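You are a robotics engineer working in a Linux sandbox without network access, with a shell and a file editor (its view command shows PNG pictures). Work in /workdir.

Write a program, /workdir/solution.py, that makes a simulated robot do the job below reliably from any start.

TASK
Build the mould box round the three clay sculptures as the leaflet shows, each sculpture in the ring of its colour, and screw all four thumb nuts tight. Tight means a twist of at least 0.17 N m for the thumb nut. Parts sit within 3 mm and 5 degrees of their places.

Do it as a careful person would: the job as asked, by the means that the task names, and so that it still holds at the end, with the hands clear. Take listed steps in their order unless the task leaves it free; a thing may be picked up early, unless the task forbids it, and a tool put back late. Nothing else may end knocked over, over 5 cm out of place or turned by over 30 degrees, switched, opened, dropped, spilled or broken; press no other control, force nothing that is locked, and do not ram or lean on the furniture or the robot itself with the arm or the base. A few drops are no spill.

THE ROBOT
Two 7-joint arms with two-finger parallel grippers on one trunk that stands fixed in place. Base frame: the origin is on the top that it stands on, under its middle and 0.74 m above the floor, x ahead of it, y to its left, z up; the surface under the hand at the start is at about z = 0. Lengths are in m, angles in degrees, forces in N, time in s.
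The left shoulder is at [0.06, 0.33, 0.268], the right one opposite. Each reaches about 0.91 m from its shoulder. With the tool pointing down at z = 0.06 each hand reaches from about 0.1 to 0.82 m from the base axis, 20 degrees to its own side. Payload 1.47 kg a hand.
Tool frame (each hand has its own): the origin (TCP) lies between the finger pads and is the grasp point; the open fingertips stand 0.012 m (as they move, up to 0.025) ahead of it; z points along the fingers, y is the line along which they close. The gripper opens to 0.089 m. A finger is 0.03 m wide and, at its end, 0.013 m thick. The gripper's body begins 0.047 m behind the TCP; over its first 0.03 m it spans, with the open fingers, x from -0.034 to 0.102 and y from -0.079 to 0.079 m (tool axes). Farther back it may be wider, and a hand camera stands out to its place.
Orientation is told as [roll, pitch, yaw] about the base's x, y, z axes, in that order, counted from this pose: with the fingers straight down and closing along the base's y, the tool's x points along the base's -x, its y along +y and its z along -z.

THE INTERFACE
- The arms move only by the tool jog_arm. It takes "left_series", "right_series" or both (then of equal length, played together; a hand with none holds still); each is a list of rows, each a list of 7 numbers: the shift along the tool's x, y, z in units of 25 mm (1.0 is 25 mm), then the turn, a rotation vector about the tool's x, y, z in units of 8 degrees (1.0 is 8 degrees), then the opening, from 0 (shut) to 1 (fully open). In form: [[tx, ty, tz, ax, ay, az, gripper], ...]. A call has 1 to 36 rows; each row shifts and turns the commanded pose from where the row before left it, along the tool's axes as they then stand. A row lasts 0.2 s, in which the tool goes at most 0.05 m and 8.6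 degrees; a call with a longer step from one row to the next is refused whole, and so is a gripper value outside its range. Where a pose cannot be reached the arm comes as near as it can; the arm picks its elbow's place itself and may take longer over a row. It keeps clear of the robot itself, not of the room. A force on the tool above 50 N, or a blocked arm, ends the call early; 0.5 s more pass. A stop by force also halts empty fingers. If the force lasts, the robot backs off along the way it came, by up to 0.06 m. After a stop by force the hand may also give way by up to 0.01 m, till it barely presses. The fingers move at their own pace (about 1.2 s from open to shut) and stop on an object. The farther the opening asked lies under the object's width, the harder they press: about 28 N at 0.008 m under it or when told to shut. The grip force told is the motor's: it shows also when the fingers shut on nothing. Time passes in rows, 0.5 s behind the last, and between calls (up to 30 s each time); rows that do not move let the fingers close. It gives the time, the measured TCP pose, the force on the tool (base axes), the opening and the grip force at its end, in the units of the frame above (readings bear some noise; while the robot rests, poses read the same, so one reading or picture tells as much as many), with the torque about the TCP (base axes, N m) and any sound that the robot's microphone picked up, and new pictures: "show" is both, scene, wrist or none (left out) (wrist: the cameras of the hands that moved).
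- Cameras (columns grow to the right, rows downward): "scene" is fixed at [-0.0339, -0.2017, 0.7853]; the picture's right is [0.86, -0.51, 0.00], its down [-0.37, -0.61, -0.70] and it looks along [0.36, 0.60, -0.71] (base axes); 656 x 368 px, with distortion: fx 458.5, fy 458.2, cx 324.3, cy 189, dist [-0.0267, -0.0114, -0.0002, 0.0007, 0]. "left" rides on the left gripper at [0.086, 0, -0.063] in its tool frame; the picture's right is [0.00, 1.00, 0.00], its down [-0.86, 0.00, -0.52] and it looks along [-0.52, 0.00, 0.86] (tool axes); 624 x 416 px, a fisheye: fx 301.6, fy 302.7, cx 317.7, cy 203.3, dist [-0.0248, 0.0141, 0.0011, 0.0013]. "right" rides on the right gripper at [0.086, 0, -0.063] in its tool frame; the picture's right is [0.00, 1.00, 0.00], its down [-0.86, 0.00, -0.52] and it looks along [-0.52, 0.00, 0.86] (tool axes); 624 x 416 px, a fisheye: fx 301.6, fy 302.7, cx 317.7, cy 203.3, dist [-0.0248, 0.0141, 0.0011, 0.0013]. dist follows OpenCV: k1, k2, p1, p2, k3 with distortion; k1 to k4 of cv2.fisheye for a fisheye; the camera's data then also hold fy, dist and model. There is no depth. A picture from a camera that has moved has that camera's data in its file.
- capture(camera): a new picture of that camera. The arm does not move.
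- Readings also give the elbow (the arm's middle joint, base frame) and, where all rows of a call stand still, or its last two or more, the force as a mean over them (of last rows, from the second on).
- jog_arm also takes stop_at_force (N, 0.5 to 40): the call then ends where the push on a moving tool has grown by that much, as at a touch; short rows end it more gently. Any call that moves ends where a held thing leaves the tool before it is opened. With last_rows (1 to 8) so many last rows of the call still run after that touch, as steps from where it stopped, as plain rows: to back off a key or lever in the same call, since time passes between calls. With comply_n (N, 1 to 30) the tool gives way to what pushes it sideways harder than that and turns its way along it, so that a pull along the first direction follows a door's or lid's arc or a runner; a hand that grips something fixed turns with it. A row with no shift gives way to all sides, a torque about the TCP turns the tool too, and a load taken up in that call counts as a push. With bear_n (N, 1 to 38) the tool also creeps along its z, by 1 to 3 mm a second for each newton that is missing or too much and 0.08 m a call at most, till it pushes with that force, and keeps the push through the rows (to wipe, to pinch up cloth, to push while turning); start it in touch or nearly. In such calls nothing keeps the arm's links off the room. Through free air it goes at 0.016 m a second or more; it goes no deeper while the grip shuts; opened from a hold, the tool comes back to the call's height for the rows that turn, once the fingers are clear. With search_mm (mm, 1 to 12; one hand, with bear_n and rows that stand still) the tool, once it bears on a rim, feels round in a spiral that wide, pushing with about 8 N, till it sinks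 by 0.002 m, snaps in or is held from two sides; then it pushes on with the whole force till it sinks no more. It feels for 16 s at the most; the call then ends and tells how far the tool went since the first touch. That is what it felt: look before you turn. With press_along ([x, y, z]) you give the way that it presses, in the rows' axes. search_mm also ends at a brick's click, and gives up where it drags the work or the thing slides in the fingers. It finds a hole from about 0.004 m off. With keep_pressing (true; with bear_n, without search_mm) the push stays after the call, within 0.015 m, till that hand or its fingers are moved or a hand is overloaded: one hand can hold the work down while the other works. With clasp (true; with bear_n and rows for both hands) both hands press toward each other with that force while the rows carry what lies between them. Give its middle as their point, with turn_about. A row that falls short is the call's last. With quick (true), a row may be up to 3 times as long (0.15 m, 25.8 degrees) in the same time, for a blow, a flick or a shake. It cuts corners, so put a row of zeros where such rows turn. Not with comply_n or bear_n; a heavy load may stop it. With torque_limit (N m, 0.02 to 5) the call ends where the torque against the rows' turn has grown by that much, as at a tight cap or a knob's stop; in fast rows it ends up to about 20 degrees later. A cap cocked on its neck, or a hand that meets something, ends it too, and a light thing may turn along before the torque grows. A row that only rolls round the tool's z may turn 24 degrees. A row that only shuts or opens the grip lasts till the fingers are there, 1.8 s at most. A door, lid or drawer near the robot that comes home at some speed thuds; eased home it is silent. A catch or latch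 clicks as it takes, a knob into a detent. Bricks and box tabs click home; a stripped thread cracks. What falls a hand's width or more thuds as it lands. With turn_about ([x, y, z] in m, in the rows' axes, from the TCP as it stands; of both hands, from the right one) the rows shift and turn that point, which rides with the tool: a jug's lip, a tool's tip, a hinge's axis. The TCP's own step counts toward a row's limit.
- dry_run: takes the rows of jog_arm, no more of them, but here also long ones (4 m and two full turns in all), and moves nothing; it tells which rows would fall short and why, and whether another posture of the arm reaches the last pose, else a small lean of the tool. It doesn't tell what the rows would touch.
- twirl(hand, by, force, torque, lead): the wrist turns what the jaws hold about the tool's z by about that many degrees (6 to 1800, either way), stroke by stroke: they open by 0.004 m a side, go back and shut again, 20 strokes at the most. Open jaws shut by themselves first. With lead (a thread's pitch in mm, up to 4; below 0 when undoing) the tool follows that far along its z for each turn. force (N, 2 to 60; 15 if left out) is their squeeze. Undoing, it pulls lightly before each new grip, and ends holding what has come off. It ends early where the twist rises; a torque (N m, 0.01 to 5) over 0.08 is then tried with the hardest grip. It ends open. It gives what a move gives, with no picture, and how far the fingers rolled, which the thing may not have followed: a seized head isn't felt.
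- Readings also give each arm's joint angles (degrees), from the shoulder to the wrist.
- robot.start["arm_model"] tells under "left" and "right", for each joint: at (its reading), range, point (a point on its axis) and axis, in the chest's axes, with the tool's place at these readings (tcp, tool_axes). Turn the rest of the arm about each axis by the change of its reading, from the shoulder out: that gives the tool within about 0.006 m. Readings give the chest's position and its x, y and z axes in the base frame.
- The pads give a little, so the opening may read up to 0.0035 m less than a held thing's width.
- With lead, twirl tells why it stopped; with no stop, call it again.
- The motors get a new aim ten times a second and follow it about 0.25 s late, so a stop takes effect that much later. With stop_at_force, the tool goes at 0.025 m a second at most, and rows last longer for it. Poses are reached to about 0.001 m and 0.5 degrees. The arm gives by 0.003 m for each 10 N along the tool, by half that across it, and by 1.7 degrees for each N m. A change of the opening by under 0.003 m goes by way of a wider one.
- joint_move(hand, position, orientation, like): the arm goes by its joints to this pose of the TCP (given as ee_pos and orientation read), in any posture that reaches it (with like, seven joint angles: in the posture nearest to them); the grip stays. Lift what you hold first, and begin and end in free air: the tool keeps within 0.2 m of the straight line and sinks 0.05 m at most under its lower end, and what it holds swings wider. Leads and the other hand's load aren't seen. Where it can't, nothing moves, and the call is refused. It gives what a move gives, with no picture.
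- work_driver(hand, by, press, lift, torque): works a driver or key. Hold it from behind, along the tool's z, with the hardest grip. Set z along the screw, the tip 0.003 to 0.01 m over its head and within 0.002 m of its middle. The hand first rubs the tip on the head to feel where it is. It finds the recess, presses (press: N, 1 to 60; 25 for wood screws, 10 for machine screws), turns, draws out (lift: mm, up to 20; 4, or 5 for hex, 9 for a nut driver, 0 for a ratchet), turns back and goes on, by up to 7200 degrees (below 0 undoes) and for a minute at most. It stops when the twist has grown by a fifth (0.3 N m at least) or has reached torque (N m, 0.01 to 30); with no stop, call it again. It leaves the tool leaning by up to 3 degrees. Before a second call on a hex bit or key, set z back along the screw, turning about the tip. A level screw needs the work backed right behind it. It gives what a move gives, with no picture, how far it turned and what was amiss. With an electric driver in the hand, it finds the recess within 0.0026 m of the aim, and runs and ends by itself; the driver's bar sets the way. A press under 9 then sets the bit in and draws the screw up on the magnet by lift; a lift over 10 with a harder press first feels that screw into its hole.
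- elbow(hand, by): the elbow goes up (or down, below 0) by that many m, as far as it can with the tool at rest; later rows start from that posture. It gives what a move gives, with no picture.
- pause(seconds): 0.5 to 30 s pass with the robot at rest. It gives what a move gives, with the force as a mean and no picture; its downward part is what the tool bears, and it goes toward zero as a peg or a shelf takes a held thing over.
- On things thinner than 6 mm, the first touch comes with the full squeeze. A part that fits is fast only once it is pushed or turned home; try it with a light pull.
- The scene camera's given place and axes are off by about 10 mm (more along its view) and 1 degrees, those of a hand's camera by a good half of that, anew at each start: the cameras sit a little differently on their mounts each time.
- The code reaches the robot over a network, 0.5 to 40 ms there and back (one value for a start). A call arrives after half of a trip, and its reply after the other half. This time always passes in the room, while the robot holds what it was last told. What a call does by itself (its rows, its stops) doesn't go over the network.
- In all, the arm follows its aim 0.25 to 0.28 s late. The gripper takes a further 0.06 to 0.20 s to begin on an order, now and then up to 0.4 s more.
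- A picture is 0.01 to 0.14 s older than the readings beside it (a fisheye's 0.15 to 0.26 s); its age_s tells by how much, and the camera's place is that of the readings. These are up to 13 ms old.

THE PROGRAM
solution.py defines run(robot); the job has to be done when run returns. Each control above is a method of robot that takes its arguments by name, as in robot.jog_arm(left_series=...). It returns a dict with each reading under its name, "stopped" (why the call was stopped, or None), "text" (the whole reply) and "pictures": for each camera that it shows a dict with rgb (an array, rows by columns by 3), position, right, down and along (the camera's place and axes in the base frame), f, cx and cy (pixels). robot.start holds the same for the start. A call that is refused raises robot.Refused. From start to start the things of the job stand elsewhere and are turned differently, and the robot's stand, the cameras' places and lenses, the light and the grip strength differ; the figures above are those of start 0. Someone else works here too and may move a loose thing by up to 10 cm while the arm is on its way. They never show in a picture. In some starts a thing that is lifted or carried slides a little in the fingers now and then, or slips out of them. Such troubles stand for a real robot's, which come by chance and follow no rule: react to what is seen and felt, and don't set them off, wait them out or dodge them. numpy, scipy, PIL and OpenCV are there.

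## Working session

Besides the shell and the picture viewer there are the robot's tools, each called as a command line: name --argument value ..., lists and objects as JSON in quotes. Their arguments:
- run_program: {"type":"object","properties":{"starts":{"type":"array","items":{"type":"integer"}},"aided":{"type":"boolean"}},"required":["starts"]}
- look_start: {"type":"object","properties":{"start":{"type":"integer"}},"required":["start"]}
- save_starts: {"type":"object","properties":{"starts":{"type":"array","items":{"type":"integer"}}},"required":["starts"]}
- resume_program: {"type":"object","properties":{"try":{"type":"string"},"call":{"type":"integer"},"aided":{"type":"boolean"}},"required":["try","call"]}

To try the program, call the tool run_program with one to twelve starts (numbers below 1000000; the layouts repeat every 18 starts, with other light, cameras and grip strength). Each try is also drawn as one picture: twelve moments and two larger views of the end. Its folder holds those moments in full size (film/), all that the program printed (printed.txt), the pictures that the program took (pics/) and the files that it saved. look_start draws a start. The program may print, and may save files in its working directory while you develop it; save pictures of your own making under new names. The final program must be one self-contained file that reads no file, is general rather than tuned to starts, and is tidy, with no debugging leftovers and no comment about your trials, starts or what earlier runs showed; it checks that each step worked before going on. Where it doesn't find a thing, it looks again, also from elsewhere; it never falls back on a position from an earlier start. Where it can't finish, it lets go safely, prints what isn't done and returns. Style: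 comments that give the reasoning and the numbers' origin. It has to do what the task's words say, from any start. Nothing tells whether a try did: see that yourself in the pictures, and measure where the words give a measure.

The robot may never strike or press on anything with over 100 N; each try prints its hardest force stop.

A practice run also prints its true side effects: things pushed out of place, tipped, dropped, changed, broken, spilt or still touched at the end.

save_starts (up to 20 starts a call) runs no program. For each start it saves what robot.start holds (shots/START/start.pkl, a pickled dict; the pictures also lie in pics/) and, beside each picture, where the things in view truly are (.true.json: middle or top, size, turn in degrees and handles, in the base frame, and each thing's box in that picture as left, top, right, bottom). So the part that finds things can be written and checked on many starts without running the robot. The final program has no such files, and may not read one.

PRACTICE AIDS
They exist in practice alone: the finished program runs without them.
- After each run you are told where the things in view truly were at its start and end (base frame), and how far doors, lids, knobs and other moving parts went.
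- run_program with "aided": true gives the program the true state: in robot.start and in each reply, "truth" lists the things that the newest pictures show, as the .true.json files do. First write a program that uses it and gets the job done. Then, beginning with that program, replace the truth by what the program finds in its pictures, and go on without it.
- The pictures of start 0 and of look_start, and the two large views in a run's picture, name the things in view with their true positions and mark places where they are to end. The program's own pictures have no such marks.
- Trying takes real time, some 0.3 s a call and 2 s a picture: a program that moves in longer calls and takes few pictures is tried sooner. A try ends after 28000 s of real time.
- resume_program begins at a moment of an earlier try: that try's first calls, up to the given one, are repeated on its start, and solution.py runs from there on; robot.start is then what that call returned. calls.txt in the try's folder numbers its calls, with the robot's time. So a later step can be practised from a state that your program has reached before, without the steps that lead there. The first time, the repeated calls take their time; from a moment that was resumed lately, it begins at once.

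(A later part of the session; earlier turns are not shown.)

```bash
cd /workdir/dev; cat src/d_hand.py src/e_plan.py src/f_scene.py
```

```text
# ---------------------------------------------------------------- moving a hand

ROW_SHIFT, ROW_TURN = 45.0, 8.3      # just under what one row may do
MOST_ROWS = 36
# From the arm's model: the wrist joint lies this far behind the TCP and toward
# the arm. It can be 110 to 650 mm from the shoulder.
WRIST_BEHIND, WRIST_ASIDE = 247.0, 76.0
COLUMN_RADIUS = 72.0
COLUMN_BERTH = 215.0                 # column, camera and 35 mm to spare
TOUCH = 7.0                          # N; a greater push would shove the loose base


class Setback(Exception):
    """A step did not work; the message says what was seen or felt."""


def hand_pose(place, yaw, lean=(0, 0, 0)):
    """Tool pose with the fingers down, then leant by a rotation vector."""
    return pose(place, axes=turn(lean) @ turn(yaw * Z) @ DOWN)


def yaw_and_lean(T):
    """The reverse of hand_pose."""
    axis = np.cross(-Z, T[:3, 2])
    lean = unit(axis) * angle_between(-Z, T[:3, 2])
    return yaw_of(turn(-lean) @ T[:3, :3] @ DOWN), lean


def raised(T, height, load=np.zeros((0, 3))):
    """The tool pose above or below T at which the lowest point of the hand and
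    its load is at this height."""
    lowest = apply(T, np.vstack([HAND_POINTS, finger_points(0, 0), load]))[:, 2].min()
    return shifted(T, (height - lowest) * Z)


def level_with(T, other):
    return shifted(T, (other[2, 3] - T[2, 3]) * Z)


def straight(start, end, step=ROW_SHIFT):
    """Poses, one per row, on the straight way from start to end."""
    shift, spin = end[:3, 3] - start[:3, 3], turn_vector(end[:3, :3] @ start[:3, :3].T)
    n = int(np.ceil(max(norm(shift) / step, norm(spin) / ROW_TURN, 1)))
    return [pose(start[:3, 3] + shift * i / n, axes=turn(spin * i / n) @ start[:3, :3])
            for i in range(1, n + 1)]


class Hand:
    """One arm. Rows are steps from the commanded pose, so `aim` keeps track of it."""

    def __init__(self, robot, side, readings):
        self.robot, self.side, self.readings = robot, side, readings
        chest = np.array(readings["chest position"])
        self.shoulder = 1000 * (chest + readings["arm_model"][side]["point"][0])
        self.aim, self.asked = self.pose, self.opening
        self.mount = np.eye(4)

    def read(self, name):
        return np.array(self.readings[f"{self.side}_{name}"], float)

    @property
    def pose(self):
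        axes = Rotation.from_euler("xyz", self.read("orientation"), degrees=True).as_matrix()
        return pose(1000 * self.read("ee_pos"), axes=axes @ DOWN)

    @property
    def opening(self):
        return 1000 * float(self.read("gripper_width"))

    @property
    def force(self):
        return self.read("mean force" if f"{self.side}_mean force" in self.readings else "ft_force")

    @property
    def twist(self):
        return self.polar(self.aim)[3]

    def note(self, reply):
        """Keeps a reply's readings, which are those of both hands."""
        for side in ("left", "right"):
            self.readings.pop(f"{side}_mean force", None)
        self.readings.update(reply)
        return reply

    def rows(self, path, start):
        rows = []
        for T in path:
            step, start = inverse(start) @ T, T
            rows.append([*(step[:3, 3] / 25).tolist(), *(turn_vector(step[:3, :3]) / 8).tolist(),
                         float(np.clip(self.asked / FULL_OPENING, 0, 1))])
        return rows

    def follow(self, path, still=0, **options):
        """Runs through the poses, then rests for `still` rows. Returns why it
        was stopped, or None."""
        path = path + [path[-1]] * still
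        for i in range(0, len(path), MOST_ROWS):
            part = path[i:i + MOST_ROWS]
            series = {f"{self.side}_series": self.rows(part, self.aim)}
            reply = self.note(self.robot.jog_arm(**series, **options))
            stopped = reply["stopped"] or ("out of reach" if "out of reach" in reply["text"] else None)
            self.aim = self.pose if stopped or "bear_n" in options else part[-1]
            if stopped:
                return stopped
        return None

    def go(self, path, still=0):
        """A move through free air, which nothing should stop."""
        stopped = self.follow(path, still)
        if stopped:
            raise Setback(stopped)

    def feel(self, *poses, force=TOUCH, still=1):
        """Goes slowly through the poses and stops at a touch. Returns whether it touched."""
        path = [self.aim]
        for T in poses:
            path += straight(path[-1], T, 10)
        stopped = self.follow(path[1:], still, stop_at_force=force)
        if stopped and "force on the tool changed" not in stopped:
            raise Setback(stopped)
        return bool(stopped)

    def can_follow(self, path):
        if len(path) > MOST_ROWS:
            path = [path[i] for i in np.linspace(0, len(path) - 1, MOST_ROWS).astype(int)]
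        reply = self.robot.dry_run(**{f"{self.side}_series": self.rows(path, self.aim)})
        return "fall short" not in reply["text"]

    def polar(self, T):
        """Radius, azimuth, height and wrist turn about this arm's shoulder, and
        the lean. The wrist's stop is at turn 0, with the camera toward the
        shoulder, so the turn is counted from -360 to 0."""
        x, y = T[:2, 3] - self.shoulder[:2]
        azimuth = np.degrees(np.arctan2(y, x))
        yaw, lean = yaw_and_lean(T)
        return np.array([np.hypot(x, y), azimuth, T[2, 3], (yaw - azimuth) % 360 - 360,
                         *(turn(-azimuth * Z) @ lean)])

    def upright(self, place, twist):
        return hand_pose(place, self.polar(hand_pose(place, 0))[1] + twist)

    def from_polar(self, p):
        swing = turn(p[1] * Z)
        return hand_pose(self.shoulder * (1, 1, 0) + swing @ (p[0], 0, p[2]), p[1] + p[3], swing @ p[4:])

    def arc(self, start, end, coarse=1):
        """Poses that swing round the shoulder, never cross the wrist's stop,
        and bow out from the arm's own column."""
        a, b = self.polar(start), self.polar(end)
        change = b - a
        bow = min(max(COLUMN_BERTH - min(a[0], b[0]), 0), abs(change[1]) + abs(change[3]))
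        shares = np.linspace(0, 1, 41)
        fine = a + shares[:, None] * change
        fine[:, 0] += np.clip(COLUMN_BERTH - fine[:, 0], 0, bow * np.minimum(1, 5 * np.minimum(shares, 1 - shares)))
        poses = [self.from_polar(p) for p in fine]
        rows = np.cumsum([0] + [max(norm(Q[:3, 3] - P[:3, 3]) / ROW_SHIFT, 1e-6,
                                    norm(turn_vector(Q[:3, :3] @ P[:3, :3].T)) / ROW_TURN)
                                for P, Q in zip(poses, poses[1:])])
        marks = np.linspace(0, rows[-1], int(np.ceil(rows[-1] / coarse)) + 1)[1:]
        return [self.from_polar(np.array([np.interp(m, rows, column) for column in fine.T])) for m in marks]

    def way(self, start, end, floor, load=np.zeros((0, 3)), coarse=1):
        """Straight up till hand and load clear the height `floor`, round the
        shoulder, and straight down to `end`."""
        points = np.vstack([HAND_POINTS, finger_points(0, 0), load])
        hang = max(-(points @ T[2, :3]).min() for T in [start] + self.arc(start, end, 2))
        first, last = (shifted(T, max(floor + hang - T[2, 3], 0) * Z) for T in (start, end))
        rise, sink = (straight(P, Q, ROW_SHIFT * coarse) if abs(P[2, 3] - Q[2, 3]) > 1 else []
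                      for P, Q in ((start, first), (last, end)))
        return rise + self.arc(first, last, coarse) + sink

    def strain(self, tools):
        """How awkward each of an array of tool poses is; infinite if hopeless."""
        place, z = tools[..., :3, 3], tools[..., :3, 2]
        inward = unit((self.shoulder - place) * (1, 1, 0))
        wrist = place - WRIST_BEHIND * z + WRIST_ASIDE * unit(inward - z * np.sum(inward * z, -1)[..., None])
        span = norm(wrist - self.shoulder)
        lean = np.degrees(np.arccos(np.clip(-z[..., 2], -1, 1)))
        roll = np.degrees(np.arcsin(np.abs(tools[..., 2, 1]).clip(0, 1)))
        sideways = np.cross(Z, inward)
        twist = np.abs(np.degrees(np.arctan2(np.sum(tools[..., :3, 1] * inward, -1),
                                             np.sum(tools[..., :3, 1] * sideways, -1))))
        cost = (lean / 6 + roll / 3 + twist / 90 + np.maximum(twist - 125, 0) / 8
                + np.maximum(160 - span, 0) / 6 + np.maximum(span - 590, 0) / 8)
        return np.where((lean < 92) & (roll < 30) & (twist < 165) & (span > 112) & (span < 640), cost, np.inf)

    def settle(self, T, point=(0, 0, 0), within=0.5, tries=3):
        """Joint friction leaves the tool up to 1 mm off its aim; this trims
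        that away for a point given in the tool frame."""
        for _ in range(tries):
            miss = apply(T, point) - apply(self.pose, point)
            if norm(miss[:2]) < within and abs(miss[2]) < 1.5:
                break
            self.go(straight(self.aim, shifted(self.aim, 0.8 * miss)), still=1)
        # Whatever the trim was, this is now the command that gives T.
        self.aim = T

    def rolling(self, twist, step):
        """Poses that turn the upright tool to this twist, `step` degrees a row at most."""
        angle = self.twist - twist
        n = int(abs(angle) / step) + 1
        return [self.aim @ pose(yaw=angle * i / n) for i in range(1, n + 1)]

    def set_grip(self, opening):
        self.asked = opening
        return self.follow([self.aim])

    def look(self):
        picture = self.robot.capture(camera=self.side)["pictures"][self.side]
        return View(picture, self.mount, self.pose, self.opening)


# ---------------------------------------------------------------- planning a grasp

class Room:
    """How high things stand on the table, as a map seen from above. The hand
    comes and goes vertically, so being above the map is being clear."""

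    CELL, ORIGIN, SHAPE = 2.0, np.array([-250.0, -650]), (520, 860)
    MARGINS = (2, 6, 12, 22)
    FINGER_COSTS = (np.inf, 4, 1, 0, 0)      # by the number of margins kept
    BODY_COSTS = (np.inf, np.inf, 7, 2.5, 0)
    CLUTTER = 80.0                           # things that are not ours may stand this high

    def __init__(self, points):
        heights = np.zeros(self.SHAPE, np.float32)
        np.maximum.at(heights, self.cells(points), points[:, 2])
        self.heights, self.grown = heights, []
        for margin in self.MARGINS:
            size = 2 * int(margin / self.CELL) + 1
            disc = cv2.getStructuringElement(cv2.MORPH_ELLIPSE, (size, size))
            self.grown.append(cv2.dilate(heights, disc) + margin / 4)
        self.known = {}

    def cells(self, points):
        index = np.round((points[:, :2] - self.ORIGIN) / self.CELL).astype(int)
        return tuple(np.clip(index, 0, np.array(self.SHAPE) - 1).T)

    def height(self, points):
        return self.heights[self.cells(points)]

    def margins_kept(self, points):
        cells = self.cells(points)
        return sum(bool((points[:, 2] >= heights[cells]).all()) for heights in self.grown)

    def tightness(self, tool, grasp):
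        """The cost of having the hand at this pose; infinite if it would touch."""
        key = (np.round(tool, 2) + 0.0).tobytes(), grasp.width, grasp.opening
            fingers = apply(tool, finger_points(grasp.opening, grasp.width))
            body = apply(tool, HAND_POINTS) - 6 * Z
            self.known[key] = (self.FINGER_COSTS[self.margins_kept(fingers)]
                               + self.BODY_COSTS[self.margins_kept(body)]
                               + max(self.CLUTTER - body[:, 2].min(), 0) / 12)


def fouls(kind, grasp):
    """Whether the part itself would be in the way of the gripper's body."""
    points = apply(inverse(grasp.tool), kind.surface[::3])
    return any(((points > np.array(low) - 5) & (points < np.array(high) + 5)).all(1).any()
               for low, high in HAND_BODY + [HAND_CAMERA])


def transfers(hand, room, kind, start, targets):
    """Yields (cost, grasp, index of the target) for taking a part from `start`
    to one of the `targets` in one grasp, the easiest first."""
    tools = np.array([grasp.tool for grasp in kind.grasps])
    picks = start @ tools
    usable = np.flatnonzero(np.isfinite(hand.strain(picks)))
    grasps, picks = [kind.grasps[i] for i in usable], picks[usable]
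    places = np.array(targets)[:, None] @ tools[usable]
    turning = 1 - np.sum(places[..., :3, 0] * picks[..., :3, 0], -1)
    costs = hand.strain(picks) + hand.strain(places) + turning / 3 + [grasp.cost for grasp in grasps]
    # Clearance is the dear part, so it is only worked out as far as needed.
    waiting = []
    for t, g in zip(*np.unravel_index(np.argsort(costs, axis=None), costs.shape)):
        while waiting and waiting[0][0] <= costs[t, g]:
            cost, best_g, best_t = heapq.heappop(waiting)
            yield cost, grasps[best_g], best_t
        if np.isinf(costs[t, g]):
            return
        cost = costs[t, g] + room.tightness(picks[g], grasps[g])
        if np.isfinite(cost):
            cost += room.tightness(places[t, g], grasps[g])
        if np.isfinite(cost) and not fouls(kind, grasps[g]):
            heapq.heappush(waiting, (cost, g, t))


# ---------------------------------------------------------------- what is where

GOOD_SUPPORT = 0.45        # right fits agree at 0.55 or more, wrong ones at under 0.4

# A place for a part, on a carrier or on the table. It first meets a peg, rod,
# groove or hole `lead` above it.
Seat = collections.namedtuple("Seat", "carrier offset lead")


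def place_of(item):
    """Pose in the base frame of a Thing or a Seat."""
    return item.offset if item.carrier is None else place_of(item.carrier) @ item.offset


class Thing:
    """A part or a stand. It moves with its carrier, if it has one; its offset
    is None while its place is not known."""

    def __init__(self, kind, carrier=None, offset=None):
        self.kind, self.carrier, self.offset = kind, carrier, offset
        self.last_seen = None

    @property
    def known(self):
        return self.offset is not None and (self.carrier is None or self.carrier.known)

    def put(self, T, carrier=None):
        self.carrier = carrier
        self.offset = T if carrier is None else inverse(place_of(carrier)) @ T
        self.last_seen = apply(T, self.kind.middle)

    def lose(self):
        if self.known:
            self.last_seen = apply(place_of(self), self.kind.middle)
        self.carrier = self.offset = None


class Scene:
    """All things of the kit, and what the pictures have shown of them."""

    def __init__(self, columns):
        self.base, self.tray, self.rack, self.trestle = (Thing(kind) for kind in (BASE, TRAY, RACK, TRESTLE))
        stands = [self.tray, self.rack, self.trestle]
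        self.things = [self.base, *stands, Thing(ACORN), Thing(PUMPKIN), Thing(COTTAGE)]
        self.things += [Thing(kind, stand, offset) for stand in stands for kind, offset in stand.kind.holds]
        self.fixed = np.vstack([lathe_surface([(COLUMN_RADIUS, 340)], 1.5) + (*at[:2], 0) for at in columns])
        self.leaflet = np.zeros((0, 3))
        self.views = []

    def of_kind(self, kind):
        return [thing for thing in self.things if thing.kind is kind]

    def group(self, thing):
        return alone(thing.kind) + [(t.kind, t.offset) for t in self.things if t.carrier is thing]

    def others(self, *these):
        """(kind, pose) of what is known, without these things and their riders."""
        return [(t.kind, place_of(t)) for t in self.things if t.known and t not in these and t.carrier not in these]

    def room(self, *without):
        things = [apply(T, kind.surface) for kind, T in self.others(*without)]
        return Room(np.vstack([self.fixed, self.leaflet, *things]))

    def floor(self):
        """A height at which everything on the table is cleared with room to spare."""
        return max([ROD_TOP] + [apply(T, kind.surface[::5])[:, 2].max() for kind, T in self.others()]) + 16

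    def refit(self, views, thing, hiders=(), reaches=(6, 3, 2)):
        """Checks that a thing is about where it was, and sharpens its pose.
        Returns False only if the pictures show that it is not there."""
        if thing.kind.colour:
            # A part has some play on its carrier, so it is fitted by itself.
            group = alone(thing.kind)
            others = [(t.kind, place_of(t)) for t in self.things if t.known and t is not thing]
        else:
            group, others = self.group(thing), self.others(thing)
        found = fit(views, group, place_of(thing), others + list(hiders), (4, 4, 0, 0, 0, 2), reaches)
        if found.points < 20:
            return True
        if found.support >= GOOD_SUPPORT:
            thing.put(found.pose, thing.carrier)
        return found.support >= GOOD_SUPPORT

    def find(self, views, thing):
        """Searches the whole table for an upright thing with its riders."""
        group, others = self.group(thing), self.others(thing)
        if any(kind.colour for kind, _ in group):
            turns = FRAME.alike if thing.kind in (BASE, TRESTLE) else [np.eye(4)]
            found = best_of(fit(views, group, T @ A, others) for T in Table(views).search(group) for A in turns)
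            if found.support >= GOOD_SUPPORT and found.points >= 40:
                thing.put(found.pose)
                return True
        return False

    def survey(self, views):
        """Brings all that stands on the table up to date."""
        self.views = views
        for thing in self.things:
            if thing.carrier is None and not (thing.known and self.refit(views, thing)):
                if not self.find(views, thing) and thing.kind.grasps:
                    thing.lose()
        if self.tray.known and not len(self.leaflet):
            self.leaflet = self.leaflet_slope()

    def leaflet_slope(self):
        """The leaflet is too pale to be found. It leans back by 30 degrees from
        45 mm or more behind the tray's posts, and reaches along to the base."""
        posts = apply(place_of(self.tray), [offset[:3, 3] for kind, offset in TRAY.holds if kind is POST])
        back, along = np.mgrid[0:170:2, -150:350:2].reshape(2, -1)
        return np.c_[posts[:, 0].max() + 45 + back, posts[:, 1].mean() + along, back * np.tan(np.radians(60))]

    def hunt(self, views, part):
        """Looks for a part that may lie anyhow, first near where it last was."""
        kind, known, room = part.kind, self.others(part), self.room(part)
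        near = place_of(self.base)[:3, 3] if part.last_seen is None else part.last_seen
        fits = []
        for middle in sorted(Table(views).lumps(kind, known), key=lambda p: norm(p - near))[:5]:
            floor = np.median(room.height(middle + circle(6, 0)))
            fits.append(fit_anyhow(views, kind, middle, floor, known))
            if fits[-1].support > 0.7:
                break
        found = best_of(fits)
        if found.support >= GOOD_SUPPORT:
            self.lay(part, found.pose)
        return part.known

    def lay(self, part, T):
        """Notes a loose part's pose, in the form that is most nearly upright."""
        if part.kind.period == 0:
            T = shifted(pointing(T[:3, 2]), T[:3, 3])
        part.put(min((T @ A for A in part.kind.same), key=lambda P: round(tilt_of(P) / 30)))

    def free_spots(self, part, room):
        """Bare places on the table with space round them, nearest to the part first."""
        bare = np.uint8(Table(self.views).layer("bare", 0) > 0.6)
        spots = Table.SPOTS.reshape(-1, 3)
        bare &= (room.height(spots) == 0).reshape(bare.shape)
        space = cv2.distanceTransform(np.pad(bare, 1), cv2.DIST_L2, 3)[1:-1, 1:-1].ravel() * Table.CELL
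        wide = np.flatnonzero(space > part.kind.size / 2 + 12)
        chosen = []
        for spot in spots[wide[np.argsort(norm(spots[wide] - part.last_seen) - 3 * np.minimum(space[wide], 70))]]:
            if len(chosen) < 10 and all(norm(spot - other) > 50 for other in chosen):
                chosen.append(spot)
        return chosen

    def rests(self, part, room):
        """Places to put a part down and grip it anew: lists of seats, from
        those where it stands upright to those where it only gets nearer to that."""
        kind = part.kind
        if isinstance(kind, WallKind):
            taken = [t.offset[1, 3] for t in self.things if t.carrier is self.rack and t is not part]
            slots = [(held, T) for held, T in RACK.holds if all(abs(T[1, 3] - y) > 10 for y in taken)]
            on_end = pose((-40, 0, kind.body[:, 0].max()), axes=turn(90 * Y))
            return [[Seat(self.rack, T @ A, SLOT) for held, T in slots if held in (kind, LONG_WALL) for A in kind.same],
                    [Seat(self.rack, T @ on_end @ A, SLOT) for _, T in slots for A in kind.same
                     if part.carrier is not self.rack]]
        # Funnel, pin and nut stand badly on the table, but well where they came from.
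        taken = [t.offset[:3, 3] for t in self.things if t.carrier is self.tray and t is not part]
        rests = [[Seat(self.tray, T @ A, STEM) for held, T in TRAY.holds
                  if held is kind and kind.period == 0 and all(norm(T[:3, 3] - at) > 10 for at in taken)
                  for A in kind.same]]
        spots = self.free_spots(part, room)
        for tilt in (0, 30, 60, 90, 100, 110) if kind.period == 0 else (0,):
            if tilt < tilt_of(place_of(part)) - 30 or (tilt == 0 and kind not in (FUNNEL, PIN)):
                T = pose(axes=turn(tilt * X))
                T = shifted(T, -apply(T, kind.middle) * (1, 1, 0) - apply(T, kind.surface)[:, 2].min() * Z)
                rests.append([Seat(None, pose(spot, yaw) @ T @ A, 0) for spot in spots for yaw in range(0, 360, 30)
                              for A in (kind.same if kind is POST else [np.eye(4)])])
        return rests
```

```bash
cd /workdir/dev; cat src/g_job.py
```

```text
# ---------------------------------------------------------------- the job

SEATED = 1.5               # mm that a part may seem to be above its seat
TIGHT = 0.25               # N m; 0.17 is asked, and the reading is good to 0.03
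NUT_WIDTH, NUT_OPENING = 24.5, 36.0
MOST_SETBACKS = 8          # in one step of the leaflet

Plan = collections.namedtuple("Plan", "cost grasp seat")


class Job:
    """The left arm does the work, as the kit lies on its side of the table."""

    def __init__(self, robot):
        self.robot, readings = robot, dict(robot.start)
        self.hand, self.idle = Hand(robot, "left", readings), Hand(robot, "right", readings)
        self.scene = Scene([self.hand.shoulder, self.idle.shoulder, (0, 0)])

    # ------------------------------------------------------------ looking

    def look_at(self, point, height, twist):
        """A picture from `height` above the table with the point well clear
        of the fingers, or None if the arm cannot get there."""
        hand, floor = self.hand, self.scene.floor()
        T = hand.upright((point[0], point[1], height + CAMERA_PLACE[2]), twist)
        T = shifted(T, (0.3 * height - CAMERA_PLACE[0]) * T[:3, 0])
        if not hand.can_follow(hand.way(hand.aim, T, floor, coarse=4)):
            return None
        hand.asked = FULL_OPENING
        hand.go(hand.way(hand.aim, T, floor), still=4)
        return hand.look()

    def overview(self, attempt):
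        """Pictures of the whole working area from high up, each attempt with
        the hand turned another way."""
        hand, twist = self.hand, (-180, -100, -260)[attempt % 3]
        azimuths = (55, 5, -45) if hand.polar(hand.aim)[1] > 5 else (-45, 5, 55)
        views = [self.look_at(hand.shoulder + turn(a * Z) @ (380, 0, 0), 340, twist) for a in azimuths]
        return [view for view in views if view]

    def look_round(self, point):
        """Close pictures of a point from four sides."""
        twists = (-60, -140, -220, -300) if self.hand.twist > -180 else (-300, -220, -140, -60)
        views = [self.look_at(point, self.scene.floor() + 90, twist) for twist in twists]
        return [view for view in views if view]

    def prepare(self):
        """Gets the idle arm out of the way, calibrates the camera and finds the kit."""
        idle, views = self.idle, []
        idle.follow(idle.way(idle.aim, idle.from_polar(np.array([330, -45, 350, -90, 0, 0, 0])), 200))
        for attempt in range(3):
            views += self.overview(attempt)
            # Uncalibrated pictures disagree by some pixels, so one is fitted at a time.
            found = best_of(fit([view], alone(BASE), T @ A, (), (10, 10, 10, 1, 1, 5), (12, 8, 4, 2))
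                            for T in Table(views).search(alone(BASE), 3) for A in BASE.alike for view in views)
            if found.support < 0.6:
                continue
            views += self.look_round(found.pose[:3, 3])
            self.hand.mount, found = calibrate(views, pose(found.pose[:3, 3] * (1, 1, 0), yaw_of(found.pose)))
            if found.support >= 0.6:
                self.scene.base.put(found.pose)
                self.scene.survey(views)
                return
        raise Setback("the base was not found")

    def look_again(self, part, seats, attempt):
        """After a setback: sees what has moved, and where the part is. Returns
        its seat if it is there after all."""
        scene = self.scene
        views = self.overview(attempt)
        scene.survey(views)
        if part.known or scene.hunt(views, part) or part.last_seen is not None:
            views += self.look_round(apply(place_of(part), part.kind.middle) if part.known else part.last_seen)
            scene.survey(views)
        if part.known and part.carrier in (scene.tray, scene.rack, scene.trestle) and scene.refit(views, part):
            return None
        part.lose()
        for seat in seats[::len(part.kind.same)]:
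            if self.confirm(views, part, seat):
                return seat
        if not scene.hunt(views, part):
            raise Setback(f"the {part.kind.name} was not found")
        return None

    def confirm(self, views, part, seat, blind=False):
        """Whether the pictures show the part in its seat; `blind` is the answer
        if they show too little of it."""
        kind, home = part.kind, place_of(seat)
        found = fit(views, alone(kind), home, self.scene.others(part), (3, 3, 3, 2, 2, 2), (7, 4, 2))
        off = apply(found.pose, kind.middle) - apply(home, kind.middle)
        if kind is NUT:
            off[2] -= np.clip(off[2], -THREAD, 0)
        if found.points < 20:
            there, off = blind, np.zeros(3)
        else:
            there = found.support >= 0.35 and norm(off) < 2.5
        if there:
            part.put(home, seat.carrier)
        return there

    # ------------------------------------------------------------ planning

    def plan(self, part, seats, room, worst=np.inf, helps=lambda seat: True):
        """The easiest grasp that takes the part to one of the seats and that
        the arm can follow all the way, or None."""
        hand, start, floor = self.hand, place_of(part), self.scene.floor()
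        targets, refused, judged = [place_of(seat) for seat in seats], [], {}
        for cost, grasp, i in transfers(hand, room, part.kind, start, targets) if seats else ():
            if cost > worst or len(refused) > 14 or len(judged) > 60:
                break
            pick, place = start @ grasp.tool, targets[i] @ grasp.tool
            if any(np.abs(T[:3, :3] - bad[:3, :3]).max() < 0.2 and norm(T[:3, 3] - bad[:3, 3]) < 20
                   for T in (pick, place) for bad in refused):
                continue
            if i not in judged:
                judged[i] = helps(seats[i])
            if not judged[i]:
                continue
            load = apply(inverse(grasp.tool), part.kind.surface[::7])
            there, on = hand.way(hand.aim, pick, floor, coarse=4), hand.way(pick, place, floor, load, coarse=4)
            if hand.can_follow(there + on):
                return Plan(cost, grasp, seats[i])
            refused.append(place if hand.can_follow(there) else pick)
        return None

    def effort(self, kind, start, seats, room):
        """The cost of the easiest transfer, without asking the arm."""
        return next(transfers(self.hand, room, kind, start, [place_of(seat) for seat in seats]), [np.inf])[0]

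    def choose(self, part, seats):
        """A plan straight to a seat if there is a fair one, else to a rest."""
        kind, room, fair = part.kind, self.scene.room(part), 24

        def helps(rest):
            T = place_of(rest)
            if 20 < tilt_of(T) < 160:
                return True
            elsewhere = norm(apply(T, kind.middle) - apply(place_of(part), kind.middle)) > 10
            return elsewhere and self.effort(kind, T, seats, room) < fair

        plan = self.plan(part, seats, room, fair)
        for rests in [] if plan else self.scene.rests(part, room):
            plan = plan or self.plan(part, rests, room, helps=helps)
        plan = plan or self.plan(part, seats, room)
        if not plan:
            raise Setback(f"no way was found to grip the {kind.name}")
        return plan

    # ------------------------------------------------------------ handling

    def hover(self, part, grasp):
        """Brings the open hand over the part and looks whether it is still there."""
        hand, scene = self.hand, self.scene
        # No loose thing stands higher than 90, wherever it may have been put.
        height = max(95, apply(place_of(part), part.kind.surface)[:, 2].max() + 10)
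        hand.asked = grasp.opening
        hand.go(hand.way(hand.aim, raised(place_of(part) @ grasp.tool, height), scene.floor()), still=4)
        views = [hand.look()]
        for thing in (part.carrier, part):
            if thing and not scene.refit(views, thing, reaches=(10, 5, 3, 2)):
                raise Setback(f"the {thing.kind.name} is not where it was")

    def pick(self, part, grasp):
        """Grips the part below the hand. Returns its pose in the tool frame."""
        hand, pick = self.hand, place_of(part) @ grasp.tool
        if hand.feel(level_with(pick, hand.aim), pick) and hand.pose[2, 3] - pick[2, 3] > 2:
            raise Setback(f"the fingers touched something above the {part.kind.name}")
        hand.settle(pick, within=0.9)
        hand.set_grip(0)
        if abs(hand.opening - grasp.width) > 3.5:
            raise Setback(f"the grip on the {part.kind.name} is {hand.opening:.0f} mm wide")
        # The pads centre and square the part; within their plane it stays as it was.
        off = inverse(hand.pose) @ pick
        return pose(off[:3, 3] * (1, 0, 1), axes=turn(turn_vector(off[:3, :3]) * Y)) @ inverse(grasp.tool)

    def carry(self, part, held, seat):
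        """Draws the part off its peg or out of its slot and takes it over the seat."""
        hand, floor = self.hand, self.scene.floor()
        load = apply(held, part.kind.surface[::7])
        if hand.feel(shifted(hand.aim, STEM * Z), force=2 * TOUCH, still=0):
            raise Setback(f"the {part.kind.name} is stuck")
        hand.go(hand.way(hand.aim, raised(place_of(seat) @ inverse(held), floor, load), floor, load), still=4)

    def see_held(self, part, held, seat, least):
        """Looks how the part has slid in the fingers and whether the seat has
        moved. Returns the part's pose in the tool frame."""
        hand, kind, scene = self.hand, part.kind, self.scene
        if hand.opening < 2:
            raise Setback("the held thing left the tool")
        views = [hand.look()]
        if seat.carrier and not scene.refit(views, seat.carrier, [(kind, hand.pose @ held)], (4, 3, 2)):
            raise Setback(f"the {seat.carrier.kind.name} is not where it was")
        # Between the pads a part can only turn, or slide, and that mostly down.
        pads = hand.pose @ pose((0, 0, fingertip(hand.opening) - 10))
        spread = (0.8, 0.3, 3, 0.5, 2 if kind is NUT else 4, 0.5)
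        slips = np.array([(0, 0, 0, 0, 0, 0), (0, 0, 4, 0, 0, 0), (0, 0, 0, 0, 5, 0), (0, 0, 0, 0, -5, 0)])
        starts = [nudged(hand.pose @ held, slip, pads[:3, :3], pads[:3, 3]) for slip in slips]
        fits = [fit(views, alone(kind), T, scene.others(part), spread, (8, 5, 3, 2), pads) for T in starts]
        found = fits[0] if fits[0].support > best_of(fits).support - 0.1 else best_of(fits)
        seen = inverse(hand.pose) @ found.pose
        moved = norm(apply(seen, kind.surface[::9]) - apply(held, kind.surface[::9])).max()
        return seen if found.support > 0.35 and moved > least else held

    def insert(self, part, held, seat):
        """Lowers the held part into its seat, by sight and then by touch."""
        hand, middle = self.hand, part.kind.middle

        def gap():
            return apply(hand.pose @ held, middle)[2] - apply(place_of(seat), middle)[2]

        def push(force=TOUCH):
            hand.feel(shifted(hand.aim, -(gap() + 4) * Z), force=force, still=2)
            return gap() < (SEATED if seat.lead else 6)

        for attempt in range(4):
            held = self.see_held(part, held, seat, 0 if attempt else 2)
            if attempt and gap() < seat.lead - 3:
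                # It is in, and as far as it goes unless a firmer push helps.
                return gap() < SEATED or push() or push(2 * TOUCH)
            above = shifted(place_of(seat) @ inverse(held), (seat.lead + 5) * Z)
            high = max(above, hand.aim, key=lambda T: T[2, 3])
            if not hand.feel(level_with(hand.aim, high), level_with(above, high), above):
                hand.settle(above, held[:3, 3])
                if push():
                    return True
            if attempt and abs(gap() - seat.lead) < 3:
                hand.follow([hand.aim], still=2, bear_n=6, search_mm=4, press_along=(-hand.aim[2, :3]).tolist())
                if push():
                    return True
        raise Setback(f"the {part.kind.name} does not go into its place")

    def withdraw(self, opening):
        """Lets go and rises clear of everything."""
        hand = self.hand
        hand.set_grip(opening)
        off = straight(hand.aim, shifted(hand.aim, 20 * Z), 10)
        clear = max(raised(hand.aim, self.scene.floor()), off[-1], key=lambda T: T[2, 3])
        hand.follow(off + straight(off[-1], clear), still=3)

    def put_back(self, part, held, origin, grasp):
        """Returns a part that is still held to where it came from."""
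        hand = self.hand
        if abs(hand.opening - grasp.width) < 3.5:
            try:
                self.carry(part, held, origin)
                self.insert(part, held, origin)
                part.put(place_of(origin), origin.carrier)
            except Setback:
                hand.follow(straight(hand.aim, shifted(hand.aim, -hand.aim[2, 3] * Z), 10), stop_at_force=3)
        part.last_seen = hand.pose[:3, 3]

    def transfer(self, part, seats):
        """Takes the part to a seat or, failing that, to a rest. Returns which."""
        for _ in range(3):
            plan, planned = self.choose(part, seats), place_of(part)
            self.hover(part, plan.grasp)
            if norm(place_of(part)[:3, 3] - planned[:3, 3]) < 5:
                break
        origin, held = Seat(part.carrier, part.offset, STEM if part.carrier else 0), None
        try:
            held = self.pick(part, plan.grasp)
            part.lose()
            self.carry(part, held, plan.seat)
            self.insert(part, held, plan.seat)
            part.put(place_of(plan.seat), plan.seat.carrier)
        except Setback:
            if held is not None:
                self.put_back(part, held, origin, plan.grasp)
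            raise
        finally:
            self.withdraw(plan.grasp.opening)
        if not self.confirm([self.hand.look()], part, plan.seat, blind=True):
            part.lose()
            raise Setback(f"the {part.kind.name} does not sit as it should")
        return plan.seat

    # ------------------------------------------------------------ screwing

    def stroke_ends(self):
        """The twists between which the upright hand can roll where it is."""
        hand = self.hand
        return [next((twist for twist in np.linspace(most, hand.twist, 11)
                      if hand.can_follow(hand.rolling(twist, 20))), hand.twist) for most in (-30, -330)]

    def run_down(self):
        """Turns the nut between the fingers clockwise, in long strokes, till it bears."""
        hand, turned = self.hand, 0
        first, last = self.stroke_ends()
        needed = 360 * THREAD / PITCH
        while first - last > 45 and turned < needed + 900:
            if hand.twist - last < 45:
                hand.set_grip(NUT_OPENING)
                hand.go(hand.rolling(first, 23.9))
            hand.set_grip(0)
            if abs(hand.opening - NUT_WIDTH) > 3.5:
                raise Setback("the thumb nut is not between the fingers")
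            # A light push starts the thread. Fast strokes stop late, so the last turn is slower.
            options = {"bear_n": 3} if turned < 200 else {}
            turned += hand.twist - last
            if hand.follow(hand.rolling(last, 23.9 if turned < needed - 360 else 10), torque_limit=0.12, **options):
                return

    def tighten(self, nut):
        hand = self.hand
        # The fingers keep their height, and still cover the nut when it is down.
        grip = place_of(nut)[:3, 3] + fingertip(NUT_WIDTH) * Z
        twist = next((t for t in (-180, -150, -210, -120, -240, -90, -270) if hand.can_follow(
            hand.way(hand.aim, hand.upright(grip, t), self.scene.floor(), coarse=4))), None)
        if twist is None:
            raise Setback("the thumb nut is out of reach of the upright hand")
        grip, hand.asked = hand.upright(grip, twist), NUT_OPENING + 4
        try:
            hand.go(hand.way(hand.aim, shifted(grip, 20 * Z), self.scene.floor()))
            if hand.feel(grip):
                raise Setback("the fingers touched something above the thumb nut")
            hand.settle(grip)
            self.run_down()
            for _ in range(4):
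                reply = hand.note(self.robot.twirl(hand=hand.side, by=1080, force=20, torque=TIGHT, lead=PITCH))
                hand.aim, stopped = hand.pose, reply["stopped"] or ""
                if stopped:
                    break
        finally:
            self.withdraw(NUT_OPENING + 4)
        if "twist" not in stopped and "too hard" not in stopped:
            raise Setback(f"the thumb nut did not get tight ({stopped})")

    # ------------------------------------------------------------ the leaflet's steps

    def fit_part(self, part, seats):
        """Gets the part into one of the seats, whatever happens on the way."""
        unsure = not part.known
        for attempt in range(MOST_SETBACKS):
            try:
                seat = self.look_again(part, seats, attempt - 1) if unsure else None
                seat, unsure = seat or self.transfer(part, seats), False
                if any(seat is goal for goal in seats):
                    if part.kind is NUT:
                        self.tighten(part)
                    return seat
            except Setback as setback:
                print(f"{part.kind.name}: {setback}")
                unsure = True
        raise Setback(f"the {part.kind.name} could not be fitted")

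    def fill(self, kind, carrier, places, lead):
        """Puts a part of this kind in each of the places, the easiest first."""
        waiting = self.scene.of_kind(kind)
        seats = [Seat(carrier, T @ A, lead) for T in places for A in kind.same]
        while waiting:
            part = min(waiting, key=lambda p: self.effort(kind, place_of(p), seats, self.scene.room(p)) if p.known else np.inf)
            taken = apply(self.fit_part(part, seats).offset, kind.middle)
            waiting.remove(part)
            seats = [seat for seat in seats if norm(apply(seat.offset, kind.middle) - taken) > 10]

    def steps(self):
        """The leaflet's steps as (kind, what it goes on, places there, lead)."""
        base, frame = self.scene.base, self.scene.of_kind(FRAME)[0]
        sculptures = ((ACORN, "brown"), (PUMPKIN, "orange"), (COTTAGE, "red"))
        return [*((kind, base, [pose((*RINGS[ring][0], PLATE_TOP))], PEG_HEIGHT) for kind, ring in sculptures),
                (POST, base, [pose((*rod, PLATE_TOP), yaw) for rod, yaw in RODS.items()], ROD_TOP - PLATE_TOP),
                (SHORT_WALL, base, [pose((x, 0, PLATE_TOP), 90) for x in (-78, 78)], POST_TOP - PLATE_TOP),
                (LONG_WALL, base, [pose((0, y, PLATE_TOP)) for y in (-52, 52)], POST_TOP - PLATE_TOP),
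                (FRAME, base, [pose((0, 0, POST_TOP))], ROD_TOP - POST_TOP),
                (NUT, base, [pose((*rod, FRAME_TOP + THREAD)) for rod in RODS], ROD_TOP - FRAME_TOP - THREAD),
                (FUNNEL, frame, [pose((*FUNNEL_HOLE, 8 - STEM))], STEM),
                (PIN, frame, [pose((*PIN_HOLE, 8 - STEM))], STEM)]


def run(robot):
    job = Job(robot)
    steps = job.steps()
    try:
        job.prepare()
        while steps:
            job.fill(*steps[0])
            del steps[0]
        print("The mould box is built.")
    except (Setback, robot.Refused) as trouble:
        print(f"Stopped, as {trouble}. Not done: {', '.join(step[0].name for step in steps)}.")
```

```bash
cd /workdir/dev; cat mk.sh spy.py vt.py ev.sh ln.sh t8.py t9.py; cat pf2.py pf4.py; ls ../runs | tail -30
```

```text
#!/bin/bash
# mk.sh [dev files...] : no argument = clean build
cd /workdir/dev; cat src/[a-g]_*.py "$@" > ../solution.py; python3 -m py_compile ../solution.py


import pickle as _pk, time as _time, traceback as _tb
np.set_printoptions(suppress=True, precision=2, linewidth=220, legacy='1.25')
_log = open('log.txt', 'w'); _looks = open('looks.pkl', 'wb')
def log(*a): print(*a, file=_log, flush=True)
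NAMES={'mould box base':BASE,'clay cottage':COTTAGE,'clay pumpkin':PUMPKIN,'clay acorn':ACORN,'corner post':POST,'short wall':SHORT_WALL,'long wall':LONG_WALL,'clamp frame':FRAME,'pouring funnel':FUNNEL,'depth pin':PIN,'thumb nut':NUT}
class Spy:
    def __init__(s, robot): s.r = robot; s.start = robot.start; s.Refused = robot.Refused; s.n = 0; s.truth = None; s.clock = 0
    def __getattr__(s, name):
        f = getattr(s.r, name)
        def call(**k):
            r = f(**k); s.n += 1
            if name == 'capture': s.truth = r.get('truth'); s.pic = r['pictures'][k['camera']]; log(f'  #{s.n} capture')
            elif name == 'dry_run':
                if 'every row' not in r['text']: log(f'  #{s.n} dry', r['text'][:230].replace('\n', ' | '))
            else:
                side = k.get('hand') or ('right' if 'right_series' in k else 'left'); s.clock = r['clock']
                o = ' '.join((f'{a[0].upper()}{len(b)}' if a.endswith('series') else f'{a[:6]}={b}') for a, b in k.items() if a != 'press_along')
                g = lambda key: np.array(r[side + '_' + key])
                log(f'  #{s.n} {r["clock"]:.0f}s {name[:5]} {o} p{(g("ee_pos")*1000).round(1)} o{g("orientation")} F{np.array(r.get(side+"_mean force", g("ft_force"))).round(1)} T{g("wrist_torque")[2]} w{g("gripper_width")*1000:.1f}',
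                    ('STOP ' + r['stopped'].split('; the comm')[0].replace('the force on the tool changed by as much as was asked','force').replace('stopped in ','').replace('(left hand)','')) if r['stopped'] else '',
                    {a: b for a, b in r.items() if a not in ('stopped', 'text', 'clock', 'pictures', 'truth', 'chest position', 'chest axes', 'stops so far') and a.split('_', 1)[-1] not in ('ee_pos', 'orientation', 'ft_force', 'wrist_torque', 'gripper_width', 'gripper_force', 'joint angles', 'elbow', 'mean force') and 'joints allow' not in a and not a.startswith('stopped in')} or '')
            return r
        return call
SPY = None; JOB = None
def desc(kind, T):
    P = apply(T, kind.surface); mid = apply(T, (kind.surface.min(0) + kind.surface.max(0)) / 2)
    s = f'{kind.name} {mid.round(1)} yaw {yaw_of(T):.1f} tilt {tilt_of(T):.1f}'
    ts = [t for t in SPY.truth or [] if NAMES.get(t['name']) is kind]
    if ts:
        t = min(ts, key=lambda t: norm(np.array(t['centre']) * 1000 - mid)); e = mid - np.array(t['centre']) * 1000
        s += f' | err {e.round(1)} yaw {t["yaw"]} tilt {t["tilt"]}' if kind is not NUT or norm(e) < 20 else ''
    return s
def wrapm(cls, name, after=None, before=None):
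    f = getattr(cls, name)
    def g(self, *a, **k):
        if before: before(self, *a, **k)
        r = f(self, *a, **k)
        if after: after(r, self, *a, **k)
        return r
    setattr(cls, name, g)
_fit = fit; LAST = []
def fit(*a, **k):
    r = _fit(*a, **k); LAST.append(r); del LAST[:-8]; return r
def _looked(v, hand):
    v.n = SPY.n
    _pk.dump(dict(n=SPY.n, tool=v.tool, opening=v.opening, mount=hand.mount, truth=SPY.truth, things=[(t.kind.name, place_of(t) if t.known else None, t.carrier.kind.name if t.carrier else None) for t in JOB.scene.things]), _looks); _looks.flush()
wrapm(Hand, 'look', _looked)
sup = lambda f: f'{f.support:.2f}/{f.points}'
wrapm(Scene, 'refit', lambda r, s, views, t, *a, **k: log('refit', r, sup(LAST[-1]), desc(t.kind, LAST[-1].pose)))
wrapm(Scene, 'find', lambda r, s, views, t: log('find', r, [sup(f) for f in LAST[-4:]], desc(t.kind, place_of(t)) if r else t.kind.name))
wrapm(Scene, 'hunt', lambda r, s, views, t: log('HUNT', r, [sup(f) for f in LAST[-4:]], desc(t.kind, place_of(t)) if r else [(x['centre'], x['tilt']) for x in SPY.truth or [] if NAMES.get(x['name']) is t.kind]))
wrapm(Job, 'confirm', lambda r, j, views, p, seat, **k: log('confirm', r, sup(LAST[-1]), 'off', (apply(LAST[-1].pose, p.kind.middle) - apply(place_of(seat), p.kind.middle)).round(1), desc(p.kind, place_of(seat))))
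def _held(r, j, p, held, seat, *a):
    d = r @ inverse(held); log('held', [sup(f) for f in LAST[-4:]], 'moved', (r[:3, 3] - held[:3, 3]).round(1), turn_vector(d[:3, :3]).round(1), desc(p.kind, j.hand.pose @ r))
wrapm(Job, 'see_held', _held)
wrapm(Job, 'choose', lambda r, j, p, seats: log(f'PLAN {p.kind.name} cost {r.cost:.1f}', 'goal' if any(r.seat is s for s in seats) else f'REST tilt {tilt_of(place_of(r.seat)):.0f}', j.hand.polar(place_of(p) @ r.grasp.tool).round(), j.hand.polar(place_of(r.seat) @ r.grasp.tool).round()))
wrapm(Job, 'insert', lambda r, j, p, held, seat: log('INSERTED', p.kind.name, r, (apply(j.hand.pose @ held, p.kind.middle) - apply(place_of(seat), p.kind.middle)).round(1)))
wrapm(Job, 'prepare', lambda r, j: log('mount', j.hand.mount[:3, 3], turn_vector(j.hand.mount[:3, :3])))
wrapm(Job, 'stroke_ends', lambda r, j: log('stroke ends', r))
wrapm(Job, 'fit_part', lambda r, j, p, seats: log(f'DONE {p.kind.name} {SPY.clock:.0f}s cpu {_time.process_time():.0f}'))
wrapm(Setback, '__init__', lambda r, e, *a: log('SETBACK', *a))
wrapm(Job, '__init__', lambda r, j, robot: globals().update(JOB=j))
_run = run
def run(robot):
    global SPY
    SPY = Spy(robot)
    try: _run(SPY)
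    except Exception: log(_tb.format_exc()); print(_tb.format_exc()[-400:])
import pickle,json,glob,time
for f in sorted(glob.glob('/workdir/dev/src/*.py')): exec(compile(open(f).read(),f,'exec'))
from mont import mont
np.set_printoptions(suppress=True,precision=2,linewidth=200)
def mk(cal): return pose(cal[:3],axes=turn(cal[3:6]))
def V(f,mount=np.eye(4)):
    d=pickle.load(open(f,'rb')); v=View(d['pic'],mount,pose(d['p']*1000,axes=d['R']),d['w']*1000); v.truth=d.get('truth'); return v
def draw(v,items,scale=2,crop=None):
    im=cv2.resize(np.clip(255*(v.rgb[...,::-1]/255)**0.75,0,255).astype(np.uint8),None,fx=scale,fy=scale,interpolation=cv2.INTER_CUBIC)
    for group,T,*bl in items:
        hid=bl[0] if bl else []
        for kind,off in group:
            W=T@off
            for cue,pts,out in kind.features(apply(inverse(W),v.eye),3*v.pixel_size(W[:3,3])):
                P=apply(W,pts); c=v.clear(P,list(hid)+[(k,T@o) for k,o in group if o is not off])
                if not c.any(): continue
                seen,across,found=v.measure(cue,P[c],out[c]@W[:3,:3].T,2.5); uv=v.project(P[c]); r=abs(((uv-seen)*across).sum(1))
                for p,f,rr in zip(uv,found,r):
                    cv2.circle(im,tuple(((p+.5)*scale-.5).round().astype(int)),1,(0,255,0) if f and rr<1.2 else (0,200,255) if f else (0,0,255),-1)
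    if crop is not None:
        c=((v.project(np.array(crop[0],float))+.5)*scale).astype(int); h=crop[1]*scale; im=np.pad(im,((h,h),(h,h),(0,0)))[max(c[1],0):max(c[1],0)+2*h,max(c[0],0):max(c[0],0)+2*h]
    return np.ascontiguousarray(im[::-1,::-1])
NAMES={'mould box base':BASE,'clay cottage':COTTAGE,'clay pumpkin':PUMPKIN,'clay acorn':ACORN,'corner post':POST,'short wall':SHORT_WALL,'long wall':LONG_WALL,'clamp frame':FRAME,'pouring funnel':FUNNEL,'depth pin':PIN,'thumb nut':NUT}
KINDS={k.name:k for k in list(NAMES.values())+[TRAY,RACK,TRESTLE]}
def looks(run):
    d='/workdir/runs/'+run+'/'; f=open(d+'looks.pkl','rb'); L={}
    while True:
        try: x=pickle.load(f); L[x['n']]=x
        except EOFError: break
    return L
_L={}
def LV(run,n,mount=None):
    if run not in _L: _L[run]=looks(run)
    L=_L[run]; x=L[n]; d='/workdir/runs/'+run+'/'
    f=sorted(glob.glob(d+'pics/*_left.png'),key=lambda f:int(f.split('/')[-1].split('_')[0]))[1:][sorted(L).index(n)]
    p=json.load(open(f[:-3]+'json')); p['rgb']=cv2.imread(f)[...,::-1]
    v=View(p,L[max(L)]['mount'] if mount is None else mount,x['tool'],x['opening']); v.truth=x['truth']; v.n=n
    v.things=[(KINDS[a],T) for a,T,c in x['things'] if T is not None]
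    return v
def true(v,kind,near=None):
    ts=[t for t in v.truth if NAMES.get(t['name']) is kind]
    if not ts: return None
    t=ts[0] if near is None else min(ts,key=lambda t:norm(np.array(t['centre'])*1000-near))
    return pose(np.r_[t['centre'][:2],t['foot_top_z'][0]]*1000,t['yaw'])
#!/bin/bash
# ev.sh run [from] [to] : key events with line numbers
grep -nE "^(SETBACK|confirm|DONE|HUNT|PLAN|INSERTED|stroke|held|find|refit False)" /workdir/runs/$1/log.txt | sed -E "s/\['//; s/'\]//; s/', '/ /g; s/ +/ /g; s/\[ /[/g" | cut -c1-${W:-170} | awk -F: -v a=${2:-0} -v b=${3:-99999} '$1>=a && $1<=b'
#!/bin/bash
sed -n "$2,$3p" /workdir/runs/$1/log.txt | sed -E "s/\['//; s/'\]//; s/', '/ /g; s/ +/ /g; s/\[ /[/g; s/ jog_a//" | cut -c1-${W:-190}
from vt import *
import sys
run=sys.argv[1]; ims=[]
for a in sys.argv[2:]:
    n,name=a.split(':'); v=LV(run,int(n)); kind=globals()[name]; T=true(v,kind,v.tool[:3,3]); m=apply(T,kind.middle); h=min(int(kind.size*.5/v.pixel_size(m)),170)
    hid=[(k,P) for k,P in v.things if not (k is kind and norm(apply(P,k.middle)-m)<15)]
    ims.append(cv2.resize(draw(v,[(alone(kind),T,hid)],max(2,260//h),(m,h)),(520,520),interpolation=cv2.INTER_AREA))
mont(ims,3,'../v/a.png')
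from vt import *
import re,sys
for run in sys.argv[1:]:
    L=looks(run); lines=open(f'../runs/{run}/log.txt').read().split('\n'); n=None; st=0
    print(run,[l for l in lines if l.startswith('mount')])
    for l in lines:
        if l.startswith('PLAN'): st=1; pl=l
        m=re.match(r'  #(\d+) capture',l)
        if m: n=int(m[1])
        if st and l.startswith('refit') and 'err' in l:
            e=np.array(re.search(r'err \[(.*?)\]',l)[1].split(),float); T=L[n]['tool']; st=0
            if 'post' in l or 'wall' in l or 'frame' in l or 'nut' in l: print('  ',n,l[6:36],'tool err',(e@T[:3,:3])[:2].round(1),'base',e[:2],'at',T[:3,3].round(),'tw',pl.split('[')[1].split()[3])
from pf import *
from t7 import meas
def g(kind):
    out=[]
    for run in ('014_start3','014_start6'):
        for k,n in meas(run):
            if k is kind:
                v=LV(run,n); T=true(v,kind,v.tool[:3,3])
                if T is not None and norm((T[:3,3]-v.tool[:3,3])[:2])<40: out.append((v,T,(run,tuple(T[:3,3].round()))))
    return out
profit(ACORN,[(12.8,12),(13.3,17),(13,22),(11.5,27),(9,31),(5,35.3),(0.5,38)],g(ACORN),fix=(1,3,5,7,9,11,12),zmin=14)
profit(PUMPKIN,[(9.5, 1), (13.3, 4), (15.7, 8), (16.6, 14), (15.7, 20), (12, 24), (8, 26)],g(PUMPKIN),fix=(0,3,5,7,9,11,12))
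profit(COTTAGE,[(26, 32.5), (25.6, 36), (23.5, 42), (18, 48), (10, 53.5), (2, 55)],g(COTTAGE),fix=(3,5,7,8,10))
profit(FUNNEL,[(7.5, 21), (13,31), (17, 41), (19, 48), (20, 54)],g(FUNNEL),fix=(3,5,7))
profit(PIN,[(7,22),(8,24),(8,36.5),(6.5,38)],g(PIN))
profit(NUT,[(11.5,5),(12.2,6),(12.2,13),(11.5,14)],g(NUT))
from vt import *
from t7 import meas
def heldfit(v,kind,T0,hid,spread):
    pads=v.tool@pose((0,0,10))
    slips=np.array([(0,0,0,0,0,0),(0,0,4,0,0,0),(0,0,0,0,5,0),(0,0,0,0,-5,0)])
    fs=[fit([v],alone(kind),nudged(T0,s,pads[:3,:3],pads[:3,3]),hid,spread,(8,5,3,2),pads) for s in slips]
    return fs[0] if fs[0].support>best_of(fs).support-.1 else best_of(fs)
for kind in (ACORN,PUMPKIN,COTTAGE,FUNNEL,PIN,NUT):
  print(kind.name)
  for run in ('014_start3','014_start6'):
    vs=[LV(run,n) for k,n in meas(run) if k is kind]; T=true(vs[0],kind,vs[0].tool[:3,3]); hid=[(a,b) for a,b in vs[0].things if a is not kind and a is not TRAY]
    T=fit(vs,alone(kind),T,hid,(3,3,0,0,0,0),(5,3,2)).pose
    for v,w in zip(vs[::2],vs[1::2]):
        h=fit([v],alone(kind),T,hid,(4,4,0,0,0,2),(10,5,3,2)); f=heldfit(w,kind,T,hid,(.8,.3,3,.5,4,.5))
        print('  hover',(h.pose-T)[:2,3].round(1),round(h.support,2),' held',(f.pose-T)[:3,3].round(1),round(tilt_of(f.pose),1),round(f.support,2),f.points)
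002_start0
003_start0
004_start3
005_start3
006_start1
008_start1
009_start1
010_start12
010_start14
010_start4
011_start12
012_start4
013_start1
013_start3
014_start3
014_start6
015_start1
015_start3
015_start6
```

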